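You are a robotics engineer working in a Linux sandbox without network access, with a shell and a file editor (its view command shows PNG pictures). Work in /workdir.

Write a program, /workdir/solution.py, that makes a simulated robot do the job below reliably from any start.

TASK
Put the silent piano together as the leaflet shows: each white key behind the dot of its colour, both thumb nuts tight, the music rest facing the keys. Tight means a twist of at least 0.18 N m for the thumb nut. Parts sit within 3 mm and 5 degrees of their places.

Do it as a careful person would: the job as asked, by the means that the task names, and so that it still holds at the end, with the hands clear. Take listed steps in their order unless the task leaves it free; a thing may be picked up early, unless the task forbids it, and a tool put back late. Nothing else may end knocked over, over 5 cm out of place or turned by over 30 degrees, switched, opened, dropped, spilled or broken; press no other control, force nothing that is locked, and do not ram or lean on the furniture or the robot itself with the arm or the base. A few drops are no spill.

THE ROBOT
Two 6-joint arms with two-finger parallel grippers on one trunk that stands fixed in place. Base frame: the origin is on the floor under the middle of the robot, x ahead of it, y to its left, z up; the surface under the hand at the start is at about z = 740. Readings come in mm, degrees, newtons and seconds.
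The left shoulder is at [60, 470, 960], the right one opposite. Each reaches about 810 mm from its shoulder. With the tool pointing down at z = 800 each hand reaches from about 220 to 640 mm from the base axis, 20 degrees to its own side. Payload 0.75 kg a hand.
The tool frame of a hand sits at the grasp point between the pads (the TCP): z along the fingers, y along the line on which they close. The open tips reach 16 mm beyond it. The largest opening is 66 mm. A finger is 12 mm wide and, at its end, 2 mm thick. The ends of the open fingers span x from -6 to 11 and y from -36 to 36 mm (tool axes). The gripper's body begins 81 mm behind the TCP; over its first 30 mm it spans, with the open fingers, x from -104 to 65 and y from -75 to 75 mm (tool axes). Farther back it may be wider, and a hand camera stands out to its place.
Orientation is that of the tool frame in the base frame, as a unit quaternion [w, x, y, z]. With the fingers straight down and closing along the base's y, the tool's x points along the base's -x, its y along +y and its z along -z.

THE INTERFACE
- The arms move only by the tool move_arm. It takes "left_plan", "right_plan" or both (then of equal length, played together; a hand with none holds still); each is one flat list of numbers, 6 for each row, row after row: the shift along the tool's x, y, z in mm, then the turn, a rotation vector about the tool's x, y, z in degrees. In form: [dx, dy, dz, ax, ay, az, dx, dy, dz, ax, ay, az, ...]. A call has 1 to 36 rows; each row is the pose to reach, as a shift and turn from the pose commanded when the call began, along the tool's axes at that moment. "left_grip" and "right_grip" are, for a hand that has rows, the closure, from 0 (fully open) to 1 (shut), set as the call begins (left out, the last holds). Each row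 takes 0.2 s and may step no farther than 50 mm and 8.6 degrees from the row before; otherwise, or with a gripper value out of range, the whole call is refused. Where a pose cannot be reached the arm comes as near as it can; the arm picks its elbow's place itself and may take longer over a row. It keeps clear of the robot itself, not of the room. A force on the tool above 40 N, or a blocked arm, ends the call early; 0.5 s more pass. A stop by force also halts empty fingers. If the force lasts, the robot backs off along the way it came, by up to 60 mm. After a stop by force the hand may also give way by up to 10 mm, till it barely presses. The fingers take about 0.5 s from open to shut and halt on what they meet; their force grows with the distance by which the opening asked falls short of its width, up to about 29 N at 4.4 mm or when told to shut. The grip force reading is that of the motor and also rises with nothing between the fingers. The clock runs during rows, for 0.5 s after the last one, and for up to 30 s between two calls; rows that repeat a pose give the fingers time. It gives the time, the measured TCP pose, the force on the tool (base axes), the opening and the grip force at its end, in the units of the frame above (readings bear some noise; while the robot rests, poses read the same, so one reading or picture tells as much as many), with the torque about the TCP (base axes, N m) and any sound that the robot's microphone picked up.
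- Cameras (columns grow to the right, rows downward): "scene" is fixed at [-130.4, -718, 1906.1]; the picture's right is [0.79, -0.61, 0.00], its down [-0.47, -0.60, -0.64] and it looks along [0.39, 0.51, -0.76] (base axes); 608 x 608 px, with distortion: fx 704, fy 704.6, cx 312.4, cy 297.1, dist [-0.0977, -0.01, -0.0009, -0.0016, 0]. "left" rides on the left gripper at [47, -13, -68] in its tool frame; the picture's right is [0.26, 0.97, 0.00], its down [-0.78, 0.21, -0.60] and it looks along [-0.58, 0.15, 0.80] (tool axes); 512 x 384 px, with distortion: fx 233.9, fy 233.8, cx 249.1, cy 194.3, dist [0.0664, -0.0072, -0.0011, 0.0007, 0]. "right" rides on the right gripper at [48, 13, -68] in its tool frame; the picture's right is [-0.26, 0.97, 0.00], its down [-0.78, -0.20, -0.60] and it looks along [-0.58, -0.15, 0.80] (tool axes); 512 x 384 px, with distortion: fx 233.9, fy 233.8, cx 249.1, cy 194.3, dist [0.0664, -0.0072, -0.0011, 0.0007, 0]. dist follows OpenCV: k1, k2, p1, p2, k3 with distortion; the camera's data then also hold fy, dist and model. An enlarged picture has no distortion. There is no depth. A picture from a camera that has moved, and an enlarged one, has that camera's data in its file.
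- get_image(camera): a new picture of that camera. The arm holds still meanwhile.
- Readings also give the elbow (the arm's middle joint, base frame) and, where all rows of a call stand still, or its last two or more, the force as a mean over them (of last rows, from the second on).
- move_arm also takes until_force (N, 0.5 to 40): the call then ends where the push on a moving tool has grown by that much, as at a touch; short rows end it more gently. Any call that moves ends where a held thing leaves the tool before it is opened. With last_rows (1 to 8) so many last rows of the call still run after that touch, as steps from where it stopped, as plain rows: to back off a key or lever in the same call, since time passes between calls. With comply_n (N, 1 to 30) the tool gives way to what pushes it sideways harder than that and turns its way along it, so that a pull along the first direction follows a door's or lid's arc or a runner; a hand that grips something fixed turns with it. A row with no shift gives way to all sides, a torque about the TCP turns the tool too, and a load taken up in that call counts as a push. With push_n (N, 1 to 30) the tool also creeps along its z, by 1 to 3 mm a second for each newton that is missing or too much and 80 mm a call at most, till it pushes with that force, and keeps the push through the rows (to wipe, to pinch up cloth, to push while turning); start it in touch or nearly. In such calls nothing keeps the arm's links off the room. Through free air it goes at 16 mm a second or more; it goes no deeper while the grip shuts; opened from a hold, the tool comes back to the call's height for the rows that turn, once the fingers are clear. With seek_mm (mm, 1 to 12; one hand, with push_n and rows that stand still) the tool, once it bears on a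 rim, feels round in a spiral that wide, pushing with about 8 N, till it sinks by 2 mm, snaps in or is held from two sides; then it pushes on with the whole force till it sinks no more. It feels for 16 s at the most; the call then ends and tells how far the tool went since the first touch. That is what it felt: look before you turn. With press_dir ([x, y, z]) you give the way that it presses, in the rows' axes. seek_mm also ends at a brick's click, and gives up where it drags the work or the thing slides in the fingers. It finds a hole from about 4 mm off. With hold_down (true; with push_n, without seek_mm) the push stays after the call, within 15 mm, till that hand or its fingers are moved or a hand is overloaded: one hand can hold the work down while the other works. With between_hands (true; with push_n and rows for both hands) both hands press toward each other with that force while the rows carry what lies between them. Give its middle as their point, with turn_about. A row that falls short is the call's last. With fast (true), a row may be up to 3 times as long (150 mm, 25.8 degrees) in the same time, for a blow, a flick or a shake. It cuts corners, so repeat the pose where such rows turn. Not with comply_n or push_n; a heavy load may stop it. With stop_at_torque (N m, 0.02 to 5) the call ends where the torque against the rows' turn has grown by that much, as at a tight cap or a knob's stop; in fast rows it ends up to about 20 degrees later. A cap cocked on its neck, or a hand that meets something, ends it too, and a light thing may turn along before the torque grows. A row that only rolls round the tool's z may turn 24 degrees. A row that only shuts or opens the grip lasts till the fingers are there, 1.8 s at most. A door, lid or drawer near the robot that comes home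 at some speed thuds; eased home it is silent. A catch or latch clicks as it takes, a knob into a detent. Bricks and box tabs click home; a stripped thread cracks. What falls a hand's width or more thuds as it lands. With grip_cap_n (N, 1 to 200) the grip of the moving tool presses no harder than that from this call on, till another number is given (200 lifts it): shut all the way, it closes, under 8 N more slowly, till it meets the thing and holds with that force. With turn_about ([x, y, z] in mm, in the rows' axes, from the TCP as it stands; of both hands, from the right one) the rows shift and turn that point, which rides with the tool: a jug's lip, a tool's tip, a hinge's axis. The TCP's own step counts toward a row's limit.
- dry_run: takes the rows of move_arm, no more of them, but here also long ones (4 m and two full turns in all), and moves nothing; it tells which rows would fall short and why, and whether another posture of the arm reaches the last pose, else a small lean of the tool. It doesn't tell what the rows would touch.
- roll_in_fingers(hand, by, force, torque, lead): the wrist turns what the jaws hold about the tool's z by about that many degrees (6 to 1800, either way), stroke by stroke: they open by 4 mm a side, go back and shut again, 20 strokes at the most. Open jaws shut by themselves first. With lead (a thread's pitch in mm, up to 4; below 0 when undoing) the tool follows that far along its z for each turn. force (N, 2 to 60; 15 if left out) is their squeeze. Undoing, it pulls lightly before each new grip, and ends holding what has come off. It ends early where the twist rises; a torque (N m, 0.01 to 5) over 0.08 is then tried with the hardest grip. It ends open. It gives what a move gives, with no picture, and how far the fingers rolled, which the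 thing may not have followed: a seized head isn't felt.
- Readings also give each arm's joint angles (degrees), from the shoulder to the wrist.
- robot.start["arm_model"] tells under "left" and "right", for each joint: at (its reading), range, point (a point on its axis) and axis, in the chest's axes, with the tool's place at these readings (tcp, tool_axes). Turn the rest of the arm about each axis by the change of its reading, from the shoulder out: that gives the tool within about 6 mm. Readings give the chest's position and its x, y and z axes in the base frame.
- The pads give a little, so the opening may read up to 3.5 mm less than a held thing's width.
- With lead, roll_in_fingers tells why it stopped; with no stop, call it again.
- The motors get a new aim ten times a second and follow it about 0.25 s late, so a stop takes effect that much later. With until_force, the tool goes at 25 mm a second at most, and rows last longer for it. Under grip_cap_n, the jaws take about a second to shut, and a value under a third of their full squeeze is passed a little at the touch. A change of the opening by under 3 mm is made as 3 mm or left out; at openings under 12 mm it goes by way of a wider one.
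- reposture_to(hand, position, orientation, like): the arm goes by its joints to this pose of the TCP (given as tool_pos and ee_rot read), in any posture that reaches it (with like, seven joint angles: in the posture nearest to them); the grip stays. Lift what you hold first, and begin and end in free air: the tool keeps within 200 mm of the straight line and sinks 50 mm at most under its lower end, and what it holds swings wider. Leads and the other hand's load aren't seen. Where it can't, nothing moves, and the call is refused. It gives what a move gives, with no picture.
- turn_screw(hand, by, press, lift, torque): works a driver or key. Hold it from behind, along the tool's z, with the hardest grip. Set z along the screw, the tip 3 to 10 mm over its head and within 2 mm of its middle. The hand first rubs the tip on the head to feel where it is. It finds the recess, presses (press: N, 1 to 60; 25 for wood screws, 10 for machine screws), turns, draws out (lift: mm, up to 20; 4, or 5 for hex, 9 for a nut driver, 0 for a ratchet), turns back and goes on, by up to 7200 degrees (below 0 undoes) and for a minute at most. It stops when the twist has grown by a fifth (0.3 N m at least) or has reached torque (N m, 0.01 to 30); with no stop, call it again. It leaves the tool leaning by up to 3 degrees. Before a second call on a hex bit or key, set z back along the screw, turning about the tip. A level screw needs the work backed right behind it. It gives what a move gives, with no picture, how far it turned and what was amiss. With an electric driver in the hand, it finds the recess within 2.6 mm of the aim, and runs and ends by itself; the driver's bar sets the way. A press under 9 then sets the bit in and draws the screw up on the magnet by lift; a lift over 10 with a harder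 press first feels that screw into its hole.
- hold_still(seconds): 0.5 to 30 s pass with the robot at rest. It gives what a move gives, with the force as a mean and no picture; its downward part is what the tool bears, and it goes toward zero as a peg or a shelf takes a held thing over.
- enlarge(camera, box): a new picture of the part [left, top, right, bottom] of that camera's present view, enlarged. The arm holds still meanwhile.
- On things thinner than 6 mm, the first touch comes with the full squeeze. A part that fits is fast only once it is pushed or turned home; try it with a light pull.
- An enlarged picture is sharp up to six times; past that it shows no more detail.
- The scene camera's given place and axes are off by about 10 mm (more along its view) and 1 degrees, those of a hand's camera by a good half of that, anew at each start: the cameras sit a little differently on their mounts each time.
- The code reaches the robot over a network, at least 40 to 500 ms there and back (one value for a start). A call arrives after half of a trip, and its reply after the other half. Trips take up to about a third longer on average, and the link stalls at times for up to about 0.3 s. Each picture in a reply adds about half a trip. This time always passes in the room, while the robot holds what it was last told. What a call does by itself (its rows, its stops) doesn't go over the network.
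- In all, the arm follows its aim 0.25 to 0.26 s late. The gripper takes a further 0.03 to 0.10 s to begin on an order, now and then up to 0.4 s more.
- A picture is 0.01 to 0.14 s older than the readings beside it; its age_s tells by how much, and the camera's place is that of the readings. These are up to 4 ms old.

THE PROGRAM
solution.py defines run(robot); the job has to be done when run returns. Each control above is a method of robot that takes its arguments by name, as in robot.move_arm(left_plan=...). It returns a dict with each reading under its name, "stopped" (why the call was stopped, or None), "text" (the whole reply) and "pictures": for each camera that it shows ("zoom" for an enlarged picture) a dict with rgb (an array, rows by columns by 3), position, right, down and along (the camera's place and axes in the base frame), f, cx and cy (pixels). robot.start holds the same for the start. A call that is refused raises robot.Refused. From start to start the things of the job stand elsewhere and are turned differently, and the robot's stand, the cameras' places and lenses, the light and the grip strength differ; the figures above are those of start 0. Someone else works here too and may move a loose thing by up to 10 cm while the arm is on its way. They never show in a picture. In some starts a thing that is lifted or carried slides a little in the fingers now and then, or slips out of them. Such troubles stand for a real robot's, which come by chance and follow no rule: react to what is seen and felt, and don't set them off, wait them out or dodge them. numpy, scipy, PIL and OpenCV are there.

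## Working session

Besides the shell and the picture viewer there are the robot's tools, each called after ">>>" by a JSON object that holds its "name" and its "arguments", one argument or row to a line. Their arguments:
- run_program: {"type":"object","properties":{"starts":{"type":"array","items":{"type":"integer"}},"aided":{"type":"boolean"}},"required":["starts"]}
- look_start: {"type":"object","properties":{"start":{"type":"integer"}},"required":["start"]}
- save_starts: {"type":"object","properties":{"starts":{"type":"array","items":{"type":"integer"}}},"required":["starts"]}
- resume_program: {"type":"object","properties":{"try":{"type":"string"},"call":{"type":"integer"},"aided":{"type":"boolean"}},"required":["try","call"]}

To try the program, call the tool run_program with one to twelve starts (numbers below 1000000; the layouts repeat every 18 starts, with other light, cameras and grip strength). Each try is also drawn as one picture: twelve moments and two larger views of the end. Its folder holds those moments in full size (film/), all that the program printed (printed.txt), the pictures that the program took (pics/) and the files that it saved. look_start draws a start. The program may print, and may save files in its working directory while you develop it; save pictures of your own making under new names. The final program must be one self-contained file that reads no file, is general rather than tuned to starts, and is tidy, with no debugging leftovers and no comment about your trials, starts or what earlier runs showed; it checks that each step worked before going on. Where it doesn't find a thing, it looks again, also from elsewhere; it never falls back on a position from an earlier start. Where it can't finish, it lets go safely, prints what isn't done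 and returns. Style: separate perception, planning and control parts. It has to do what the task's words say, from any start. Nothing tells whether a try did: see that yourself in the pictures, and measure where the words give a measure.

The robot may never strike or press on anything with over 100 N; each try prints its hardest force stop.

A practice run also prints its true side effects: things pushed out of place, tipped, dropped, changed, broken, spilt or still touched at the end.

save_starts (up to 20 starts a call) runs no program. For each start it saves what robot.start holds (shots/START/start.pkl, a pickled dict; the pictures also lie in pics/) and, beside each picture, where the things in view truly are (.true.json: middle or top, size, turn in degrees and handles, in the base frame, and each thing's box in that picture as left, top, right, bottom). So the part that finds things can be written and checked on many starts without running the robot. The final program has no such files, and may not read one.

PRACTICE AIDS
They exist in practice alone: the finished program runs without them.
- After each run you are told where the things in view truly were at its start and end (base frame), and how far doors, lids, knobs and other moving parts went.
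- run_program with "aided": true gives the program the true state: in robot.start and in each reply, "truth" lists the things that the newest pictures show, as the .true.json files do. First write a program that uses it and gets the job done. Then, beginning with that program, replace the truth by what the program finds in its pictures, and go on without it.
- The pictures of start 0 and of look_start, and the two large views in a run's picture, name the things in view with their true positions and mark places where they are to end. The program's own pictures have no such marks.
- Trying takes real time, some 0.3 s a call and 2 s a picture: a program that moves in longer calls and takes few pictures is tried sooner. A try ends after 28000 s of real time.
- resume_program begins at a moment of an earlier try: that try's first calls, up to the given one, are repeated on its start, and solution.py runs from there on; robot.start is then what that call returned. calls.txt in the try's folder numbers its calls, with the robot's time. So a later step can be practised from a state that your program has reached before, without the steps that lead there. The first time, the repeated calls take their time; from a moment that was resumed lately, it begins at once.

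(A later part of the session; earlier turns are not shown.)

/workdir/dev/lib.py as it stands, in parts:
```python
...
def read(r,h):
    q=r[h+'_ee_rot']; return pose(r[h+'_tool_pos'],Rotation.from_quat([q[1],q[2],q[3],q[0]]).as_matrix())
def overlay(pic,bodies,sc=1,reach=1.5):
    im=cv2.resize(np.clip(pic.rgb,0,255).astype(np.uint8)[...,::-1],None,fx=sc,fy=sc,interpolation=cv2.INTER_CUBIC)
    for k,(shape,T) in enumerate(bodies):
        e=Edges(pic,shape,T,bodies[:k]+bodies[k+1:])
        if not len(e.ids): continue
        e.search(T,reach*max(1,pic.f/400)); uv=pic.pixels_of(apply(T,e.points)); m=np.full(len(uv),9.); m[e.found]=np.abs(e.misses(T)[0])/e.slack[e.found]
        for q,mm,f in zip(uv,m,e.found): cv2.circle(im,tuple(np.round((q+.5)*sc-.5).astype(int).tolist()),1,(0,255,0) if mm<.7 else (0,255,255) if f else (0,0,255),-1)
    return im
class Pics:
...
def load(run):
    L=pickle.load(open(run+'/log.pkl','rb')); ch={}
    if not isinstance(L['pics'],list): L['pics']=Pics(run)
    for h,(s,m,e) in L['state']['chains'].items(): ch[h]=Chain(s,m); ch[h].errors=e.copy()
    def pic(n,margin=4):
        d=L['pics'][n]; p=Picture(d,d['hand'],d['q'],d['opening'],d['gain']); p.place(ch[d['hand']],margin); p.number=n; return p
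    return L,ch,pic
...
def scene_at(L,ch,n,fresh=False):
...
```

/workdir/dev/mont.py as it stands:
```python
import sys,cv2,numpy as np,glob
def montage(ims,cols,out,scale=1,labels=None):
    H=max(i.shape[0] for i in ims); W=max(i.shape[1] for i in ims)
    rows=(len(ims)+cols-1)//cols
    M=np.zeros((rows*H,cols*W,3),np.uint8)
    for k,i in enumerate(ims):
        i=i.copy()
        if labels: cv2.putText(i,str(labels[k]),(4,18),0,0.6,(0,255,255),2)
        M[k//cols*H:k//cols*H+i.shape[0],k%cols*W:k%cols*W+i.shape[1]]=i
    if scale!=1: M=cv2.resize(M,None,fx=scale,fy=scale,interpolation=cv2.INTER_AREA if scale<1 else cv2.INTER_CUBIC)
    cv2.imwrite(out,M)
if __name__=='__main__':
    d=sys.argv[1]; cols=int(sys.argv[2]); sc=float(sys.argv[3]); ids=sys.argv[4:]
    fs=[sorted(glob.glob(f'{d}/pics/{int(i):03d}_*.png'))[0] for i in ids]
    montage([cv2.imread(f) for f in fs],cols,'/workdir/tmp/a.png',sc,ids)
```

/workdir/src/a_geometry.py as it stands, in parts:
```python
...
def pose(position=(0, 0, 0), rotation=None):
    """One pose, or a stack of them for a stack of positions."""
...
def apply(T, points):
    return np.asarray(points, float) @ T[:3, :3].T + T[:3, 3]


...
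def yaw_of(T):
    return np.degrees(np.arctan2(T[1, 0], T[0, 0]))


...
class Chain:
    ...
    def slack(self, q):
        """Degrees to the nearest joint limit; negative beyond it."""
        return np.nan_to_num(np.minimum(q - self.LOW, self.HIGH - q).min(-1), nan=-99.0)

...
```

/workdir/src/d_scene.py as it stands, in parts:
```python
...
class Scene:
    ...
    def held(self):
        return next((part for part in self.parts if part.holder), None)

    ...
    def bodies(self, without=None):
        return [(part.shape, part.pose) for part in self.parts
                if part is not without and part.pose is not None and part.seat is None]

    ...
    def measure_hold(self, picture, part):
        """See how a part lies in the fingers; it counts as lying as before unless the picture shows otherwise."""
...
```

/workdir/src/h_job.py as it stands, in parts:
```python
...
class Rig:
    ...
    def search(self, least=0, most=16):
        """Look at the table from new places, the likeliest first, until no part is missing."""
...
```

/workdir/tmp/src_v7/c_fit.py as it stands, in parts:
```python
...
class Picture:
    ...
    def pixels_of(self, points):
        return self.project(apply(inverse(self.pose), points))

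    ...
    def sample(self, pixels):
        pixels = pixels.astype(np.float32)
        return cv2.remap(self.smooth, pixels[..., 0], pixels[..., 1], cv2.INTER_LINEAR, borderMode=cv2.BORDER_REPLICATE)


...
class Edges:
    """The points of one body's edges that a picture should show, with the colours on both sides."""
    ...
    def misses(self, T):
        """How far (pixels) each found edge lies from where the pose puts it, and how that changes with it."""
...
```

```bash
cd /workdir; awk -F'[][ ]' '$2>=415 && $2<=560' runs/017_start19/notes.txt | grep -v -E "  ease|  grip|feel" | cut -c1-200 | head -90
```

```text
[419 856]   bed pic 136 [-0.11 -0.14  0.21  0.03 -0.01 -0.14] 313/0.69
[419 856]   on_stud pic 136 4.588298571256701 thought 5.2 [0.07 0.28 4.59] 50/0.98
[423 862]   twist -300.0 stop False turned -299 from [ 1.45 -0.27  1.08] dragged [ 0.04  0.03 -0.93] pull [-0.17  0.52  0.11] h 4.9
[429 870]   bed pic 137 [-0.14  0.11  0.06  0.02 -0.    0.07] 273/0.63
[429 870]   on_stud pic 137 3.790955724666901 thought 4.1 [0.13 0.2  3.79] 51/0.98
[433 877]   twist -300.0 stop False turned -300 from [-0.32 -0.43 -0.98] dragged [ 0.59 -0.99 -1.29] pull [-0.16  0.57  0.16] h 3.9
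[439 885]   bed pic 138 [ 0.22 -0.35 -0.1  -0.02 -0.02 -0.12] 283/0.66
[439 885]   on_stud pic 138 2.8176888955786126 thought 3.1 [0.1  0.18 2.82] 47/0.96
[443 891]   twist -300.0 stop False turned -300 from [0.4  0.37 0.55] dragged [ 0.06 -1.09 -1.05] pull [-0.44  1.11  0.39] h 3.0
[449 899]   bed pic 139 [-0.72  0.02 -0.2   0.02  0.03  0.02] 268/0.62
[449 899]   on_stud pic 139 1.9450828390548622 thought 2.1 [0.01 0.22 1.95] 48/0.94
[452 910]   twist -300.0 stop False turned -300 from [ 0.18 -0.1  -0.19] dragged [ 0.2  -1.02 -1.01] pull [-0.43  1.77  0.5 ] h 2.0
[458 917]   bed pic 140 [-0.29 -0.38  0.07 -0.01 -0.04 -0.04] 270/0.64
[458 917]   on_stud pic 140 1.1158277276695117 thought 1.2 [0.04 0.23 1.12] 48/0.96
[461 928]   twist -300.0 stop False turned -300 from [ 0.36  0.06 -0.65] dragged [ 0.52 -0.98 -1.12] pull [-0.5   2.38  0.59] h 1.2
[467 936]   bed pic 141 [-0.5  -0.03  0.04 -0.    0.02 -0.05] 252/0.59
[467 936]   on_stud pic 141 0.26147681246266075 thought 0.3 [0.05 0.21 0.26] 49/0.96
[478 945]   bed pic 142 [-0.05  0.05  0.06 -0.   -0.01  0.03] 264/0.62
[478 945]   on_stud pic 142 0.2055344038514022 thought 0.3 [0.14 0.14 0.21] 47/0.94
[486 953]   twist taken 0.1
[490 957]   bed pic 143 [ 0.09 -0.18 -0.09  0.   -0.02  0.03] 264/0.64
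[490 957]   on_stud pic 143 0.1426237825279486 thought 0.2 [0.03 0.23 0.14] 48/0.94
[492 965] move_arm stopped in row 17 (right hand): the held thing left the tool; the commanded pose is now the measured one ['stopped in row 17 (right hand): the held thing left the tool; the commande
[492 965]   twist -300.0 stop True turned -130 from [-0.21  0.04 -0.55] dragged [2.61 9.24 0.97] pull [-0.7   2.99  0.73] h 0.2
[497 971]   bed pic 144 [ 8.08 -6.25 -0.09 -0.05  0.09 -2.78] 74/0.15 462/0.77
[497 971]   on_stud pic 144 None thought 0.0 [0. 0. 0.] 0/0.00
[499 975]   bed pic 145 [ 6.73 -4.25 -0.06  0.04 -0.01 -2.72] 106/0.22 426/0.75
[499 975]   on_stud pic 145 -0.1424800138985347 thought 0.0 [ 0.06  0.16 -0.14] 40/0.98
[501 979]   bed pic 146 [-0.23 -0.57  0.2   0.   -0.    0.06] 190/0.56
[501 979]   on_stud pic 146 0.05375056923776356 thought 0.0 [0.11 0.16 0.05] 48/0.98
[506 985]   twist taken 0.38
[508 987] SEATED thumb nut
[508 987] SLIDE right -20,0,4/12 yaw180 [ 510.83 -173.23] -96.1 -> [ 435.83 -218.23] -96.1
[511 999]   bed pic 147 [1.08 0.71 0.05 0.05 0.11 0.49] 629/0.85
[515 1006]   bed pic 148 [-0.33  0.92  0.12  0.09  0.1  -0.28] 444/0.86
[518 1010]   bed pic 149 [ 0.33 -0.15  0.   -0.04  0.05  0.06] 598/0.79
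[518 1010]   slid [ 441.01 -216.07] -96.8
[518 1010] FETCH thumb nut right 2,3,4/0 yaw60 cost 0.0 at [ 402.41 -374.05] 
[520 1014]   confirm thumb nut pic 150 [-0.29 -0.57  0.02  0.   -0.    0.  ] 53/1.00
[524 1019]   hold pic 151 [ 0.04 -0.14 -0.07  0.02 -0.    0.01] 36/1.00
[524 1019] INSERT thumb nut [-109.   43.   57.] lift 0.0 q [  39.   52.   55.    0.   74. -148.]
[527 1031]   hold pic 152 [ 0.01 -0.07  0.02 -0.06  0.05  0.  ] 35/1.00
[527 1031]   bed pic 152 [0. 0. 0. 0. 0. 0.] 119/0.38 109/0.29
[527 1031]   offsets [ 0.95 -0.98 24.55]
[529 1034]   hold pic 153 [ 0.03 -0.04  0.01 -0.04  0.03  0.  ] 34/1.00
[529 1034] TROUBLE in follow_bed the key bed isn't where it was
[529 1034] RECOVER
[535 1052] look left pic 154 doubt 0.44 missing ['key b']
[537 1055] look left pic 155 doubt 0.44 missing []
[537 1055] INSERT thumb nut [-109.   43.   57.] lift 0.0 q [  39.   52.   55.   -0.   74. -147.]
[540 1066]   hold pic 156 [ 0.01  0.    0.03 -0.04  0.03  0.  ] 106/0.29 103/0.26 35/1.00
[540 1066] TROUBLE in follow_bed the key bed isn't where it was
[540 1066] RECOVER
[545 1080] look left pic 157 doubt 0.44 missing ['key b']
[547 1083] look left pic 158 doubt 0.44 missing []
[547 1083] INSERT thumb nut [-109.   43.   57.] lift 0.0 q [  39.   51.   55.   -0.   74. -147.]
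[550 1093]   hold pic 159 [ 0.01 -0.01  0.06 -0.08  0.05  0.  ] 108/0.29 107/0.28 35/1.00
[550 1093] TROUBLE in follow_bed the key bed isn't where it was
[550 1093] RECOVER
[555 1107] look left pic 160 doubt 0.44 missing ['key b']
[557 1110] look left pic 161 doubt 0.44 missing []
[557 1110] SET DOWN thumb nut [ 433. -420.]
```

```bash
cd /workdir; cat tmp/v4.py tmp/m1.py tmp/sl1.py; awk -F'[][ ]' '$2>=235 && $2<=500' runs/017_start29/notes.txt | grep -v -E "  ease|  grip|feel|  bed pic|  hold pic|offsets" | cut -c1-170 | head -90
```

```text
exec(open('/workdir/dev/lib.py').read())
ims=[]; Z=1.0
for a in sys.argv[1:]:
    run,n=a.split(':'); n=int(n); L,ch,pic=load('runs/'+run); sc=scene_at(L,ch,n); p=pic(n); P=sc.held()
    if P: sc.measure_hold(p,P)
    im=overlay(p,sc.bodies(),Z); cs,_=cv2.findContours(cv2.resize(p.blind.astype(np.uint8),None,fx=Z,fy=Z),cv2.RETR_LIST,cv2.CHAIN_APPROX_SIMPLE); cv2.drawContours(im,cs,-1,(255,0,255),1); cv2.putText(im,a,(5,18),0,0.55,(0,255,255),1); ims.append(im)
while len(ims)%3: ims.append(ims[0]*0)
cv2.imwrite('tmp/v.png',np.vstack([np.hstack(ims[i:i+3]) for i in range(0,len(ims),3)])); print('ok')
import pickle,sys,cv2,os,numpy as np
ims=[]
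for a in sys.argv[1:]:
    run,ns=a.split(':')
    for n in ns.split(','):
        im=cv2.resize(np.ascontiguousarray(pickle.load(open('runs/%s/p/%s.pkl'%(run,n),'rb'))['rgb'][...,::-1]),(480,360),interpolation=cv2.INTER_AREA); cv2.putText(im,'%s:%s'%(run,n),(5,18),0,0.55,(0,255,255),1); ims.append(im)
while len(ims)%3: ims.append(ims[0]*0)
cv2.imwrite('tmp/v.png',np.vstack([np.hstack(ims[i:i+3]) for i in range(0,len(ims),3)])); print('ok')
exec(open('/workdir/dev/lib.py').read())
import re
for run in sorted(glob.glob('runs/017_*')):
    L=pickle.load(open(run+'/log.pkl','rb')); N=open(run+'/notes.txt').read().split('\n'); C=L['calls']; shown=0
    for i,l in enumerate(N):
        if '] SLIDE' not in l or shown>2: continue
        shown+=1; h=l.split()[3]; j=next(k for k in range(i,len(N)) if 'grip 0.0' in N[k]); c=int(N[j].split()[0][1:])
        out=[]; T0=read(C[c-1][2],h); cmd=T0.copy(); F0=np.array(C[c-1][2][h+'_contact_force'])
        for n,kw,r in C[c:c+9]:
            if n!='move_arm': continue
            if h+'_grip' in kw: break
            cmd=cmd@from_vector(np.reshape(kw[h+'_plan'],(-1,6))[-1]); T=read(r,h)
            out.append('cmd%s lag%s yaw%.1f F%s w%.1f'%((cmd-T0)[:2,3].round().astype(int),(cmd-T)[:3,3].round().astype(int),wrap(yaw_of(cmd)-yaw_of(T)),(np.array(r[h+'_contact_force'])-F0).round().astype(int),r[h+'_grip_width']))
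        print(run[-7:],h[0],l.split()[4],' | '.join(out))
[237 548] SET DOWN teal key [355. 420.]
[242 556]   confirm teal key pic 77 [ 0.19 -0.07  0.28  0.05 -0.01 -0.1 ] 275/1.00
[242 556] FETCH teal key left 0,-20,11/30 yaw90 cost 1.5 at [353.98 419.52] 
[245 565]   confirm teal key pic 78 [ 0.12 -0.31 -0.26 -0.05  0.    0.06] 336/0.99
[249 570] INSERT teal key [10.07 20.   23.5 ] lift 0.4 q [-71.  61.  47.  34.  64.  96.]
[258 593]   lowered [ 0.54  0.25  3.88 -0.01  0.2   6.78]
[261 596]   above_seat pic 83 1.4897714427456294 [ 0.27 -0.06  0.86  0.13 -0.06  1.49] 252/0.97 252/0.97 214/0.50
[261 596] SEATED teal key
[261 596] FETCH pink key right 0,-100,10/-25 yaw-90 cost 3.4 at [407.58 165.35] 
[264 607]   confirm pink key pic 84 [-2.46 -0.38  5.77  1.47 -0.54  0.37] 116/0.50 131/0.56 205/0.70 119/0.52 89/0.47 84/0.59 115/0.51 78/0.15 38/0.20 84/0.59
[264 607] TROUBLE in fetch the pink key has moved
[264 607] RECOVER
[267 617] look right pic 85 doubt 0.42 missing ['music']
[269 624] look right pic 86 doubt 0.42 missing ['music']
[272 633] look left pic 87 doubt 0.37 missing ['music']
[275 642] look left pic 88 doubt 0.37 missing ['music']
[277 647] look left pic 89 doubt 0.37 missing ['music']
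[279 653] look left pic 90 doubt 0.37 missing ['music']
[279 653] FETCH pink key left 0,-65,5/18 yaw90 rescue[0. 0. 1.] cost 0.1 at [406.07 166.95] 
[282 660]   confirm pink key pic 91 [ 1.09  2.57 -0.1   0.09  0.    0.21] 206/1.00 201/1.00 132/0.60 85/0.89 95/0.53 173/1.00 114/0.45 82/0.15 95/0.53
[286 667] SET DOWN pink key [407. 168.]
[291 673]   confirm pink key pic 93 [   0.98   -0.14   21.99    0.49 -172.15   -3.93] 111/0.50 111/0.50 127/0.83 125/0.55 89/0.58 93/0.96 166/0.97 91/0.48 84/0.15 93/0.96
[291 673] FETCH pink key left -0,-65,10/18 yaw90 rescue[ 0. -0. -1.] cost 0.9 at [409.68 165.24] 
[293 678]   confirm pink key pic 94 [  0.47   0.6   11.96   0.43 177.97  -1.66] 182/1.00 214/1.00 137/0.58 91/0.97 21/0.23 183/1.00 104/0.42 91/0.97 95/0.53
[293 678] TROUBLE in fetch the pink key has moved
[293 678] RECOVER
[297 690] look right pic 95 doubt 0.42 missing ['music']
[299 692] look right pic 96 doubt 0.42 missing []
[299 692] FETCH pink key left 0,-65,5/18 yaw90 rescue[0. 0. 1.] cost 0.1 at [409.63 167.62] 
[302 699]   confirm pink key pic 97 [-0.1  -0.03  0.12 -0.   -0.   -0.03] 211/1.00 211/1.00 141/0.60 92/0.98 96/0.53 182/0.94 118/0.59 92/0.52 23/0.13
[306 706] SET DOWN pink key [407. 168.]
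[311 712]   confirm pink key pic 99 [ 1.31  2.3  11.58  3.24  0.08 -0.31] 122/0.53 122/0.53 202/0.90 133/0.57 94/0.58 92/0.95 109/1.00 96/0.49 84/0.15 92/0.95
[311 712] FETCH pink key left 0,-65,5/18 yaw90 rescue[0. 0. 1.] cost 0.1 at [410.46 166.96] 
[313 715]   confirm pink key pic 100 [ 0.27 -0.55 -0.09  0.03  0.   -0.02] 200/0.92 200/0.92 121/0.51 93/0.98 97/0.93 110/1.00 103/0.53 93/0.96 97/0.93
[317 721] SET DOWN pink key [407. 168.]
[322 728]   confirm pink key pic 102 [-0.24  1.18 11.24  3.13  0.06 -1.05] 126/0.55 126/0.55 201/0.94 123/0.54 90/0.65 95/0.93 103/1.00 91/0.48 90/0.64 95/0.93
[322 728] FETCH pink key left 0,-65,5/18 yaw90 rescue[0. 0. 1.] cost 0.1 at [409.49 168.  ] 
[324 731]   confirm pink key pic 103 [-0.3  -0.16  0.25  0.27  0.68  0.05] 195/0.91 197/0.95 108/0.49 88/0.99 97/0.53 164/0.78 98/0.52 88/0.98 96/0.53
[328 737] SET DOWN pink key [407. 168.]
[333 744]   confirm pink key pic 105 [ 0.62  1.13 11.07  3.19  0.75 -0.28] 123/0.56 123/0.56 204/0.95 129/0.56 92/0.59 94/0.92 98/0.80 98/0.42 85/0.15 94/0.92
[333 744] FETCH pink key left 0,-65,5/18 yaw90 rescue[0. 0. 1.] cost 0.1 at [408.83 169.55] 
[335 746]   confirm pink key pic 106 [-0.27 -0.4   0.21  0.59  1.97 -0.  ] 206/0.97 209/1.00 125/0.54 91/0.98 96/0.53 175/0.58 104/0.56 91/0.98 96/0.53
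[339 753] SET DOWN pink key [407. 168.]
[344 760]   confirm pink key pic 108 [   1.9     0.08   20.25   -0.92 -170.88   -2.07] 121/0.53 121/0.53 131/0.75 117/0.45 94/0.58 94/0.96 119/1.00 97/0.33 84/0.15 94/0.9
[344 760] FETCH pink key left -0,-65,11/0 yaw90 rescue[ 0. -0. -1.] cost 1.0 at [410.17 165.79] 
[346 765]   confirm pink key pic 109 [  0.53   0.07  10.48   0.98 177.07  -3.41] 130/0.87 172/1.00 86/0.91 68/0.85 69/0.86 153/1.00 73/0.54 68/0.86 10/0.07
[346 765] TROUBLE in fetch the pink key has moved
[346 765] RECOVER
[347 767] FETCH pink key left 0,-65,5/18 yaw90 rescue[0. 0. 1.] cost 0.1 at [409.38 167.85] 
[349 769]   confirm pink key pic 110 [-0.3  -0.19  0.23 -0.01 -0.01  0.02] 209/1.00 209/1.00 132/0.56 90/0.98 96/0.53 176/0.82 110/0.58 90/0.97 96/0.53
[353 775] SET DOWN pink key [407. 168.]
[358 782]   confirm pink key pic 112 [-0.17  2.27 11.72  3.3  -0.28 -0.1 ] 131/0.57 131/0.57 199/0.90 130/0.57 96/0.59 92/0.95 130/0.97 100/0.52 96/0.56 84/0.15
[358 782] FETCH pink key left 0,-65,5/18 yaw90 rescue[0. 0. 1.] cost 0.1 at [411.51 167.86] 
[360 784]   confirm pink key pic 113 [ 0.54 -0.53  0.06 -0.    0.   -0.07] 199/0.95 129/0.98 108/0.48 92/0.92 97/0.94 106/1.00 101/0.53 92/0.91 100/0.76
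[364 791] SET DOWN pink key [407. 168.]
[369 797]   confirm pink key pic 115 [  -0.32    1.15   25.93   -0.86 -178.89   -4.69] 124/0.55 124/0.55 130/0.57 128/0.54 95/0.65 94/0.93 182/0.99 98/0.52 88/0.33 94/0.9
[369 797] FETCH pink key left -0,-35,10/18 yaw90 rescue[ 0. -0. -1.] cost 1.1 at [408.51 166.24] 
[371 802]   confirm pink key pic 116 [  -0.08   -2.38   14.92   -0.14 -179.41    2.16] 223/0.94 265/1.00 149/0.56 102/0.41 118/0.52 224/0.97 138/0.60 99/0.15 118/0.52
[371 802] TROUBLE in fetch the pink key has moved
[371 802] RECOVER
[372 804] FETCH pink key left 0,-65,5/18 yaw90 rescue[0. 0. 1.] cost 0.1 at [407.02 165.64] 
[374 806]   confirm pink key pic 117 [ 0.14  0.41 -0.01 -0.08  0.01  0.02] 213/1.00 215/1.00 149/0.63 92/0.98 95/0.53 182/1.00 121/0.53 92/0.98 95/0.53
[378 812] SET DOWN pink key [407. 168.]
[383 819]   confirm pink key pic 119 [-0.01  1.9  11.28  3.16  0.4  -0.69] 131/0.55 131/0.55 203/0.93 137/0.56 96/0.61 93/0.94 109/1.00 100/0.39 84/0.15 94/0.95
[383 819] FETCH pink key left 0,-65,5/18 yaw90 rescue[0. 0. 1.] cost 0.1 at [409.95 166.98] 
[385 822]   confirm pink key pic 120 [ 0.06 -0.37 -0.19  0.03  0.   -0.04] 201/0.92 200/0.83 117/0.52 89/0.99 97/0.53 178/0.54 104/0.54 89/0.98 104/0.51
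[389 828] SET DOWN pink key [407. 168.]
[394 835]   confirm pink key pic 122 [   1.48    0.8    20.13    0.24 -171.42   -1.78] 130/0.58 130/0.58 129/0.88 127/0.57 93/0.58 92/0.94 122/0.98 99/0.54 93/0.57 93/0.9
[394 835] FETCH pink key left -0,20,10/18 yaw90 rescue[ 0. -0. -1.] cost 1.2 at [411.24 165.81] 
[396 840]   confirm pink key pic 123 [  0.49  -0.93  10.41   0.83 177.46  -3.88] 183/0.66 305/0.96 156/0.74 191/0.40 125/0.80 267/0.97 135/0.88 136/0.53 18/0.13
[396 840] TROUBLE in fetch the pink key has moved
[396 840] RECOVER
[397 843] FETCH pink key left 0,-65,5/18 yaw90 rescue[0. 0. 1.] cost 0.1 at [409.61 167.23] 
[399 845]   confirm pink key pic 124 [-0.4   0.51  0.36 -0.04 -0.01  0.11] 209/1.00 209/1.00 136/0.60 88/0.98 94/0.53 178/1.00 106/0.54 88/0.97 94/0.53
[403 851] SET DOWN pink key [407. 168.]
[408 858]   confirm pink key pic 126 [ 0.09  2.9  11.54  3.12 -0.77  0.35] 132/0.59 132/0.59 197/0.87 131/0.58 93/0.58 92/0.96 148/0.97 95/0.52 83/0.15 84/0.15
[408 858] FETCH pink key left 0,-65,5/18 yaw90 rescue[0. 0. 1.] cost 0.1 at [412.35 167.58] 
[410 860]   confirm pink key pic 127 [-0.2  -0.42  0.41 -0.03 -0.   -0.01] 198/0.89 134/1.00 107/0.47 92/0.98 97/0.96 96/0.72 101/0.53 92/0.98 104/0.79
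[414 866] SET DOWN pink key [407. 168.]
[419 874]   confirm pink key pic 129 [-0.68 -0.03  8.01  3.02  6.41 -0.04] 110/0.49 110/0.49 142/1.00 126/0.55 92/0.58 94/0.97 147/0.99 97/0.40 92/0.55 94/0.97
[419 874] FETCH pink key left 0,-65,5/18 yaw90 rescue[0. 0. 1.] cost 0.1 at [408.61 167.81] 
[421 876]   confirm pink key pic 130 [-0.08  0.67  0.78 -0.04 -0.01  0.1 ] 212/1.00 210/1.00 139/0.61 89/0.99 94/0.53 179/1.00 110/0.50 90/0.98 94/0.53
[425 882] SET DOWN pink key [407. 168.]
[430 889]   confirm pink key pic 132 [ 0.75  2.18 11.35  3.13 -0.15 -0.56] 125/0.57 125/0.57 198/0.90 131/0.57 96/0.58 92/0.96 119/1.00 101/0.52 96/0.56 84/0.15
[430 889] FETCH pink key left 0,-65,5/18 yaw90 rescue[0. 0. 1.] cost 0.1 at [411.5  168.74] 
[432 892]   confirm pink key pic 133 [ 0.06 -0.77 -0.28  0.06  0.    0.06] 198/0.94 194/0.74 114/0.51 90/0.99 97/0.53 179/0.79 103/0.54 90/0.98 96/0.53
[436 898] SET DOWN pink key [407. 168.]
[441 906]   confirm pink key pic 135 [ 1.24 -0.17  6.81  2.32  3.37 -0.44] 128/0.55 128/0.55 146/1.00 124/0.51 98/0.59 95/0.96 162/0.98 104/0.52 91/0.49 95/0.96
[441 906] FETCH pink key left 0,-65,5/18 yaw90 rescue[0. 0. 1.] cost 0.1 at [408.66 166.14] 
[443 908]   confirm pink key pic 136 [-0.22  0.47  0.69 -0.02 -0.01  0.14] 211/1.00 208/1.00 144/0.64 89/0.99 94/0.53 176/1.00 119/0.54 89/0.98 94/0.53
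```

```bash
cd /workdir; python3 tmp/v4.py 017_start29:84 017_start29:91 017_start29:93 017_start19:152 017_start19:156 017_start19:136
```

```text
ok
```

View /workdir/tmp/v.png

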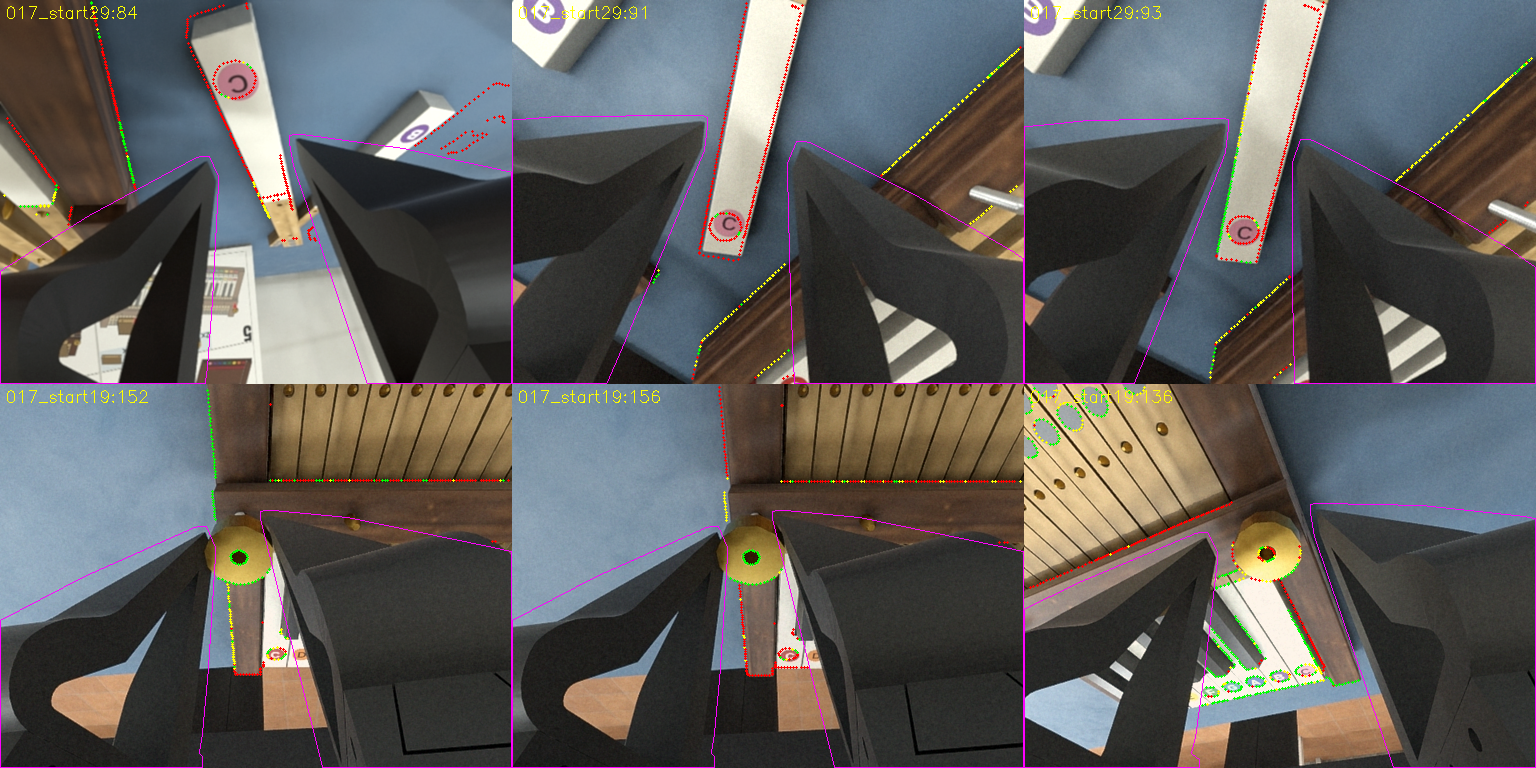

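```bash
cd /workdir; cat > tmp/e1.py <<'E'
exec(open('/workdir/dev/lib.py').read())
run,n=sys.argv[1].split(':'); n=int(n); L,ch,pic=load('runs/'+run); sc=scene_at(L,ch,n); p=pic(n); P=sc.held()
if P: sc.measure_hold(p,P)
print([ (t['name'],t.get('middle') or t.get('centre'),t.get('turn')) for t in (L['pics'][n].get('truth') or []) if 'bed' in t['name'] or 'rail' in t['name']])
print('bed',sc.bed.pose[:3,3],yaw_of(sc.bed.pose))
e=Edges(p,sc.bed.shape,sc.bed.pose,sc.bodies(sc.bed)); e.search(sc.bed.pose,8.0); m=np.full(len(e.ids),np.nan); m[e.found]=e.misses(sc.bed.pose)[0]
t=sc.bed.shape.tangents[e.ids]; key=np.round(e.points*(1-np.abs(t)),0)
from collections import defaultdict
G=defaultdict(list)
for i,k in enumerate(key): G[tuple(k.tolist())].append(i)
for k,ii in G.items():
    if len(ii)>5:
        i=ii[len(ii)//2]; px=p.pixels_of(apply(sc.bed.pose,e.points[i])); prof=p.sample((px+np.arange(-8,9,2)[:,None]*e.normals[i])[None])[0].mean(1)
        print(k,len(ii),'found %.2f'%e.found[ii].mean(),'miss %.1f'%np.nanmedian(m[ii]),'slack %.1f'%e.slack[ii].mean(),e.colours[i].mean(1).round(),prof.round())
im=overlay(p,sc.bodies(),3); cv2.imwrite('tmp/v.png',im[:900,300:1536])
E
python3 tmp/e1.py 017_start19:152 2>&1 | grep -v Warn
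```

```text
  print(k,len(ii),'found %.2f'%e.found[ii].mean(),'miss %.1f'%np.nanmedian(m[ii]),'slack %.1f'%e.slack[ii].mean(),e.colours[i].mean(1).round(),prof.round())
[('key bed', [437.0, -221.0, 772.0], None), ('key rail', [479.0, -227.0, 796.0], None)]
bed [ 441.01 -216.07  740.12] -96.75512816200649
(-0.0, -140.0, 31.0) 8 found 0.00 miss nan slack 1.0 [121.  87.] [ 31.  33.  32.  36.  99. 109. 112. 109. 111.]
(-122.0, -0.0, 31.0) 43 found 0.91 miss -0.9 slack 1.0 [ 87. 121.] [103. 105. 104. 111. 117. 135. 137. 134. 135.]
(-122.0, 0.0, 43.0) 26 found 1.00 miss -0.3 slack 1.1 [ 87. 121.] [ 77.  81.  87.  93. 102. 114. 113. 116. 120.]
(-0.0, 57.0, 43.0) 86 found 0.27 miss -2.5 slack 3.9 [ 43. 155.] [57. 55. 53. 46. 38. 48. 60. 70. 78.]
(-122.0, 0.0, 57.0) 11 found 1.00 miss 1.1 slack 4.1 [ 87. 121.] [ 80.  83.  83.  97. 142. 148. 145. 144. 144.]
```

View /workdir/tmp/v.png

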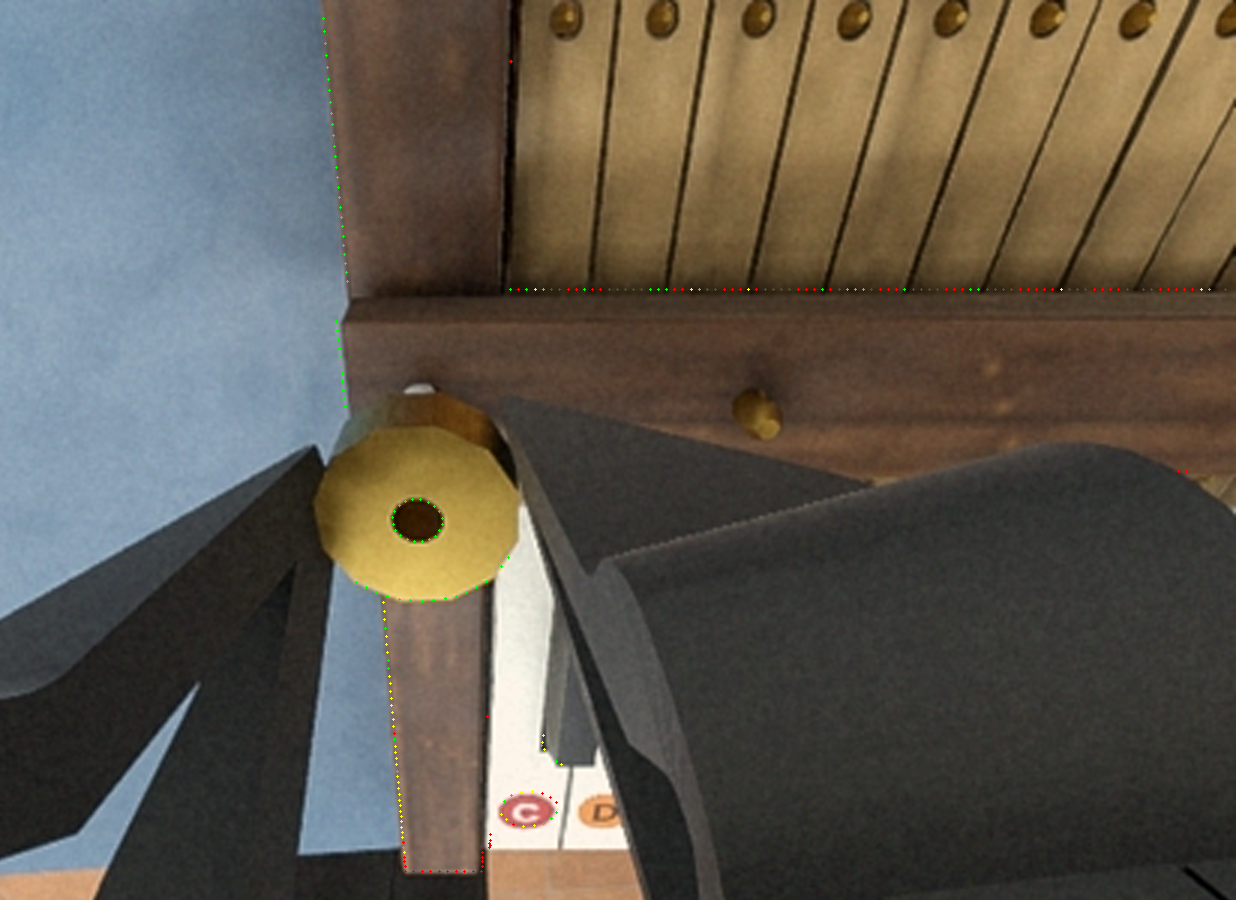

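```bash
cd /workdir; awk -F'[][ ]' '$2>=415 && $2<=450' runs/017_start25/notes.txt | grep -v -E "feel" | cut -c1-200 | head -40; echo; awk -F'[][ ]' '$2>=520 && $2<=550' runs/017_start22/notes.txt | grep -v -E "feel" | cut -c1-230 | head -40; echo;  awk -F'[][ ]' '$2>=95 && $2<=125' runs/017_start35/notes.txt | grep -v -E "feel" | cut -c1-200 | head -40
```

```text
[415 945]   ease [ 0.81 -0.27  0.45  0.1  -0.25 -0.23] dq [-0.02  0.19 -0.51  0.23  0.2   0.04] [ 1  1  1 -1 -1  1]
[416 947]   ease [ 0.6  -0.39  1.25 -0.02 -0.08  0.21] dq [-0.03 -0.07 -0.1   0.09 -0.08 -0.28] [ 1  1  1 -1 -1  1]
[417 947]   hold pic 131 [ 0.11 -0.02  0.29  0.   -0.45 -0.08] 123/0.88
[417 947]   bed pic 131 [-0.06  0.    0.23  0.02  0.02 -0.01] 655/0.81
[417 947]   offsets [ 0.81  0.77 27.    0.8   1.29 28.9 ]
[419 951]   hold pic 132 [-2.31 -0.22  2.16 -0.31  2.   -0.05] 26/0.24 63/0.59 63/0.59 45/0.42 45/0.42 64/0.60 49/0.44 64/0.60 47/0.44
[420 954]   RUB
[423 959]   hold pic 133 [ 0.08  0.07  0.18 -0.24 -0.13  0.09] 61/0.48 65/0.53 61/0.50 63/0.50 45/0.36 66/0.54 60/0.49 62/0.50 41/0.15
[423 959]   lowered [-0.33 -0.77  0.25 -0.33 -0.18  1.12]
[424 961]   grip 35.0 -> 35.0
[426 963]   bed pic 134 [ 0.02 -0.49 -1.   -0.03  0.02  0.07] 614/0.83
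[426 963]   above_seat pic 134 1.0032128091866148 [-0.   -0.23  1.   -0.   -0.08  0.98] 146/0.53 121/0.20 103/0.17
[426 963] SEATED key rail
[426 963] SLIDE left -80,0,5/22 yaw0 [537.43  53.  ] -87.0 -> [447.43 248.  ] -87.0
[428 974]   bed pic 135 [-0.63  0.51  0.62  0.07  0.16 -0.09] 656/0.80
[429 978]   ease [ 1.18 -0.26  0.38 -0.17 -0.28  0.08] dq [ 0.03 -0.   -0.03 -0.08 -0.29  0.09] [ 1  1  1 -1 -1  1]
[430 979]   grip 0.0 -> 27.1
[432 982] TROUBLE in follow_bed the key bed isn't where it was
[433 985]   grip 41.0 -> 40.8
[434 987] RECOVER
[437 992] look left pic 137 doubt 0.48 missing ['key b']
[440 1001] look left pic 138 doubt 0.48 missing []
[440 1001] SLIDE left 0,0,5/22 yaw0 [513.75  92.83] -81.9 -> [438.75 242.83] -81.9
[443 1014]   bed pic 139 [-0.38 -0.71 -0.19  0.04 -0.22  0.11] 174/0.28 96/0.16 741/0.91
[444 1018]   ease [ 0.86 -0.52  0.85 -0.04 -0.26 -0.11] dq [-0.02  0.02 -0.19  0.08 -0.05  0.09] [ 1  1  1 -1 -1  1]
[445 1019]   grip 0.0 -> 27.1
[447 1022]   bed pic 140 [ 0.54  1.91  0.17 -0.    0.06  1.5 ] 681/0.80
[449 1027]   bed pic 141 [ 0.61 -0.76  0.16 -0.    0.03  0.41] 669/0.77
[450 1030]   grip 41.0 -> 41.3

[520 995]   bed pic 148 [ 0.64  1.12 -0.45  0.01  0.01  0.18] 583/0.74
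[521 999]   ease [-5.44 -1.07  1.26  0.36 -0.89  2.94] dq [ 0.14 -2.01  3.78  0.31 -2.13 -3.37] [ 1  1  1  1 -1 -1]
[522 1001]   ease [-6.9  -1.55 -0.12 -0.16 -0.78  2.78] dq [ 0.31 -2.08  4.12 -0.15 -2.13 -2.89] [ 1  1  1  1 -1 -1]
[523 1003]   ease [-6.37 -1.86 -0.46 -0.06 -0.46  2.74] dq [ 0.18 -1.79  3.63  0.07 -1.68 -2.96] [ 1  1  1  1 -1 -1]
[524 1004]   grip 0.0 -> 27.2
[526 1007]   bed pic 149 [ 0.88 -0.95 -0.04  0.21  0.09  0.49] 463/0.69
[528 1010]   bed pic 150 [ 0.29 -0.11  0.02  0.21  0.12  0.25] 401/0.74
[529 1012]   grip 41.0 -> 41.1
[531 1013]   bed pic 151 [-0.18 -0.07 -0.1  -0.08 -0.02 -0.22] 522/0.74
[531 1013]   slid [ 433.62 -218.76] -85.8
[531 1013] FETCH thumb nut right 4,0,4/0 yaw0 cost 0.0 at [ 373.5  -424.71] 
[533 1018]   confirm thumb nut pic 152 [-0.56 -0.52  0.02  0.   -0.    0.  ] 40/1.00
[534 1021] move_arm stopped in row 11 (right hand): the force on the tool passed its limit at 45 N (the readings are from after the stop); the commanded pose is now the measured one ['stops so far: 1, the hardest at 45 N', 'stoppe
[534 1021] TROUBLE in ease the right arm was stopped in row 11 (right hand): the force on the tool passed its limit at 45 N (the readings are from after the stop); the commanded pose is now the measured one
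[534 1021] RECOVER
[536 1023] FETCH thumb nut right 3,2,4/0 yaw30 cost 0.0 at [ 373.42 -425.47] 
[538 1025]   confirm thumb nut pic 153 [ 0.09 -0.24 -0.11 -0.   -0.    0.  ] 53/1.00
[539 1028]   ease [ 0.57 -1.53 -1.41 -0.25  0.53 -0.3 ] dq [-0.18  0.5  -0.51 -0.33  0.57  0.4 ] [-1  1  1 -1 -1  1]
[540 1029]   grip 0.0 -> 24.3
[542 1031]   hold pic 154 [ 0.34  0.1  -0.15 -0.03  0.07  0.  ] 35/0.97
[542 1031] INSERT thumb nut [-109.   43.   57.] lift 0.7 q [  42.   49.   61.   -1.   71. -158.]
[545 1042]   hold pic 155 [ 0.01 -0.04  0.05 -0.05  0.09  0.  ] 36/1.00
[545 1042]   bed pic 155 [-0.06  0.21  0.65 -0.28 -0.02 -0.25] 137/0.50
[545 1042]   offsets [ 0.02 -4.5  19.31]
[546 1045]   ease [ 1.69 -3.12 -2.11 -0.65  0.24 -1.03] dq [-0.24  0.48 -0.49 -0.34  0.62  0.89] [ 1  1  1  1 -1 -1]
[547 1048]   ease [ 1.83 -1.73 -1.08 -0.21  0.17 -0.73] dq [-0.25  0.35 -0.46 -0.05  0.37  0.5 ] [ 1  1  1  1 -1 -1]
[548 1050]   ease [-0.79 -2.02 -2.33 -0.51  0.49 -0.52] dq [-0.09  0.3  -0.11 -0.05  0.51  0.45] [ 1  1  1  1 -1 -1]
[549 1052]   ease [ 1.63 -1.5   1.01 -0.   -0.34 -0.52] dq [-0.15 -0.23  0.25 -0.24 -0.27  0.45] [ 1  1  1  1 -1 -1]
[550 1052]   hold pic 156 [ 0.02  0.    0.03 -0.01  0.02  0.  ] 33/0.97
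[550 1052]   bed pic 156 [-0.05 -0.02  0.02  0.04  0.02 -0.02] 133/0.44 134/0.45
[550 1052]   offsets [ 1.41 -0.12 14.03]

[96 270]   hold pic 35 [ 0.02  0.01  0.1   0.02 -0.   -0.04] 82/0.95
[96 270]   bed pic 35 [ 0.16  0.11  0.39 -0.09  0.    0.02] 221/0.96
[96 270]   offsets [-0.96 -1.35 34.81 -1.39 -1.35 34.92]
[97 273]   ease [-0.29  0.46 -1.25 -0.25  0.23  0.01] dq [ 0.05  0.47 -0.74  0.1   0.59 -0.18] [-1  1  1 -1 -1  1]
[98 273]   hold pic 36 [ 0.02  0.02  0.09  0.1  -0.   -0.01] 81/0.95
[98 273]   bed pic 36 [-0.22  0.11 -0.31 -0.05  0.01  0.  ] 252/0.90
[98 273]   offsets [-0.14 -0.5  21.05 -0.13 -0.5  20.95]
[100 276]   hold pic 37 [ 0.15 -0.49  1.84  1.71  0.   -0.01] 77/0.82 82/0.94
[101 278]   RUB
[104 284]   hold pic 38 [-0.21  0.41  2.93  5.17 -0.01  0.95] 31/0.36 77/1.00
[104 284] TROUBLE in lower the green key didn't go over its pins
[104 284] RECOVER
[105 285]   grip 0.0 -> 11.4
[106 287] INSERT green key [-16.79  20.    23.5 ] lift 0.0 q [  47.   67.   33.  -13.   68. -130.]
[108 289]   hold pic 39 [-0.06  0.06  0.11  0.13 -0.01  0.03] 77/0.99
[108 289]   bed pic 39 [-0.35  0.3  -0.16  0.11 -0.16 -0.04] 512/0.98
[108 289]   offsets [ 0.55  1.42 36.92  0.49  1.42 37.04]
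[109 292]   ease [-3.79  2.12 -5.7   0.08  0.2   0.35] dq [ 0.32 -0.2   1.47  0.13 -1.17  0.2 ] [-1  1  1 -1 -1  1]
[110 294]   ease [-0.45 -1.86 -5.72 -0.23  0.05 -0.04] dq [-0.06 -0.15  1.39 -0.19 -1.01  0.22] [-1  1  1 -1 -1  1]
[111 297]   ease [ 1.58 -1.5  -1.25 -0.16  0.16  0.06] dq [-0.21  0.49 -0.76  0.08  0.43 -0.38] [-1  1  1 -1 -1  1]
[112 299]   ease [-3.11  2.2  -7.31 -0.17  0.48  0.25] dq [ 0.27  0.9  -0.47  0.24  0.03 -0.02] [-1  1  1 -1 -1  1]
[113 299]   hold pic 40 [-0.17  0.04  0.66  1.62 -0.04  0.37] 74/0.90
[113 299]   bed pic 40 [-0.27  0.12  0.13 -0.18  0.17 -0.1 ] 232/0.94
[113 299]   offsets [-2.7  -3.47 16.08 -3.64 -3.49 17.77]
[114 302]   ease [ 0.47 -1.72  1.03 -0.13  0.03 -0.08] dq [-0.12 -0.44  0.67 -0.07 -0.12 -0.01] [-1  1  1 -1 -1  1]
[115 305] move_arm stopped in row 8 (right hand): the force on the tool passed its limit at 40 N (the readings are from after the stop); the commanded pose is now the measured one ['stops so far: 1, t
[115 305] TROUBLE in ease the right arm was stopped in row 8 (right hand): the force on the tool passed its limit at 40 N (the readings are from after the stop); the commanded pose is now the measured
[115 305] RECOVER
[117 307]   grip 0.0 -> 11.4
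[117 307] SET DOWN green key [ 407. -224.]
[121 319]   grip 19.7 -> 19.5
[123 321]   confirm green key pic 41 [ 0.13  0.9  -0.06  0.01  0.   -1.31] 147/1.00
[123 321] FETCH green key right 0,-20,11/30 yaw90 cost 1.2 at [ 408.11 -224.04] 
[125 325]   confirm green key pic 42 [ 0.25  0.13  0.04  0.02  0.   -0.12] 211/1.00
```

```bash
cd /workdir; python3 tmp/sl1.py | cut -c1-330
```

```text
start18 l -60,0,4/12 cmd[-31 -64] lag[-28 -36   3] yaw-2.9 F[ 0 14  4] w27.1
start18 l -20,0,4/12 cmd[-25 -33] lag[-25 -32   4] yaw-1.5 F[-10  22   1] w27.1
start18 l -20,0,5/22 cmd[-27 -33] lag[-26 -33  17] yaw-1.8 F[11  3 -6] w27.1
start19 r -20,0,4/12 cmd[-73 -42] lag[ 0  0 13] yaw0.5 F[ 30  15 -14] w27.4
start19 r -40,0,4/12 cmd[59 66] lag[ 0 17  5] yaw2.2 F[-30 -22   3] w27.8
start20 r 80,0,5/22 cmd[-20 -69] lag[ 10 -20   8] yaw2.3 F[24 22 -7] w27.3
start20 r 40,0,4/12 cmd[ -9 -60] lag[ 14 -17  15] yaw0.9 F[ 12  16 -13] w27.0 | cmd[ -23 -122] lag[ 14 -20  13] yaw-0.4 F[ 11  14 -14] w27.0 | cmd[ -37 -183] lag[ 11 -20  11] yaw-0.4 F[ 10  12 -13] w27.0
start20 r 40,0,5/22 cmd[19 71] lag[-6 28  5] yaw0.2 F[-15 -19   8] w27.0
start22 r -20,0,4/12 cmd[-30 -37] lag[ 8 -6 19] yaw-0.6 F[  9   8 -16] w27.0 | cmd[-67 -76] lag[ 7 -8 15] yaw-0.1 F[  5   5 -16] w27.0
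start22 r -40,0,4/12 cmd[54 72] lag[-3 16  3] yaw0.9 F[-12 -11   2] w27.0
start23 r -20,0,5/30 cmd[-35 -64] lag[ 8 -8 15] yaw0.7 F[ 19  15 -13] w27.0 | cmd[ -74 -132] lag[ 6 -8 11] yaw0.9 F[ 16  11 -14] w27.0
start23 r -60,0,5/30 cmd[27 64] lag[-8 20  4] yaw1.9 F[-17 -14   2] w27.0 | cmd[ 54 124] lag[-13  24   5] yaw2.0 F[-19 -18   1] w27.0
start25 l -80,0,5/22 cmd[-27  63] lag[ 9 19  9] yaw-2.2 F[ 14 -12 -11] w27.6
start25 l 0,0,5/22 cmd[-34  73] lag[ 9 15 11] yaw-0.4 F[ 15 -14 -13] w27.1 | cmd[-72 149] lag[ 7 15  7] yaw-0.4 F[ 11 -10 -11] w27.1
start25 l -80,0,4/12 cmd[ 2 13] lag[ 3 14  9] yaw0.4 F[ 10  -9 -14] w27.1
start27 r -20,0,5/30 cmd[-49 -31] lag[-3 -3  9] yaw0.2 F[ 11   7 -14] w27.0 | cmd[-102  -62] lag[-5 -3  5] yaw0.9 F[  7   7 -15] w27.0
start27 r -20,0,4/12 cmd[38 30] lag[7 6 4] yaw0.2 F[-19 -11   2] w27.2 | cmd[74 59] lag[7 9 4] yaw0.8 F[-29 -19   4] w27.2
start28 r -40,0,4/12 cmd[-43 -58] lag[ 3 -2 12] yaw-0.2 F[ 17  18 -14] w27.0
start28 r -80,0,4/12 cmd[24 64] lag[-6 17  6] yaw1.5 F[-15 -22   0] w27.0
start29 r -80,0,4/12 cmd[-26 -73] lag[ 8 -6 14] yaw-0.5 F[ 19  28 -11] w27.0
start29 r -80,0,4/12 cmd[ 8 69] lag[-13  20   5] yaw1.7 F[-16 -26   7] w27.1
start34 r -20,0,4/12 cmd[-31 -32] lag[ 3 -5 15] yaw0.1 F[ 15  10 -14] w27.0 | cmd[-68 -63] lag[ 3 -6 12] yaw-0.9 F[ 11   8 -15] w27.0
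start34 r -40,0,4/12 cmd[49 55] lag[ 1 12  3] yaw1.5 F[-20 -16   5] w27.0
start35 r 40,0,6/38 cmd[-37 -52] lag[ 2 -8 12] yaw2.9 F[ 23  16 -14] w27.3
```

```bash
cd /workdir; cat tmp/c1.py; python3 tmp/v4.py 017_start22:148 017_start22:149 017_start25:136 017_start25:139 017_start25:140 017_start25:135; awk -F'[][ ]' '$2>=512 && $2<=521' runs/017_start22/notes.txt | cut -c1-200
```

```text
exec(open('/workdir/dev/lib.py').read())
L,ch,pic=load('runs/'+sys.argv[1])
for k in range(int(sys.argv[2]),int(sys.argv[3])+1):
    n,kw,r=L['calls'][k-1]
    if n=='enlarge': continue
    h=kw.get('hand') or ('left' if 'left_plan' in kw else 'right'); plan=np.reshape(kw.get(h+'_plan',[0]*6),(-1,6))
    print(k,n[:6],h[0],len(plan),plan[-1].round(0),{a[-6:]:round(float(b),2) for a,b in kw.items() if np.isscalar(b) and a!='hand'},'w',r[h+'_grip_width'],'F',r[h+'_contact_force'],'p',r[h+'_tool_pos'],np.delete(r[h+'_joint angles'],2).round().astype(int),(r['stopped'] or '')[:14],[t[:60] for t in r['text'].split('\n') if 'hear' in t or 'sound' in t] or '')
ok
[512 978]   grip 0.0 -> 24.6
[513 979]   feel 0.14 0.11
[514 980]   feel 0.41 0.28
[515 980]   feel 0.47 0.36
[515 980]   twist taken 0.36
[516 982] move_arm None ["right hand out of reach, approached as far as the arm can: row 1 (row 1: the arm can't take that pose from this posture; short by 0.0 mm and 3.0 degrees)"]
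[516 982]   grip 45.5 -> 45.3
[517 984] SEATED thumb nut
[517 984] SLIDE right -20,0,4/12 yaw180 [ 506.67 -149.54] -86.5 -> [ 431.67 -224.54] -86.5
[520 995]   bed pic 148 [ 0.64  1.12 -0.45  0.01  0.01  0.18] 583/0.74
[521 999]   ease [-5.44 -1.07  1.26  0.36 -0.89  2.94] dq [ 0.14 -2.01  3.78  0.31 -2.13 -3.37] [ 1  1  1  1 -1 -1]
```

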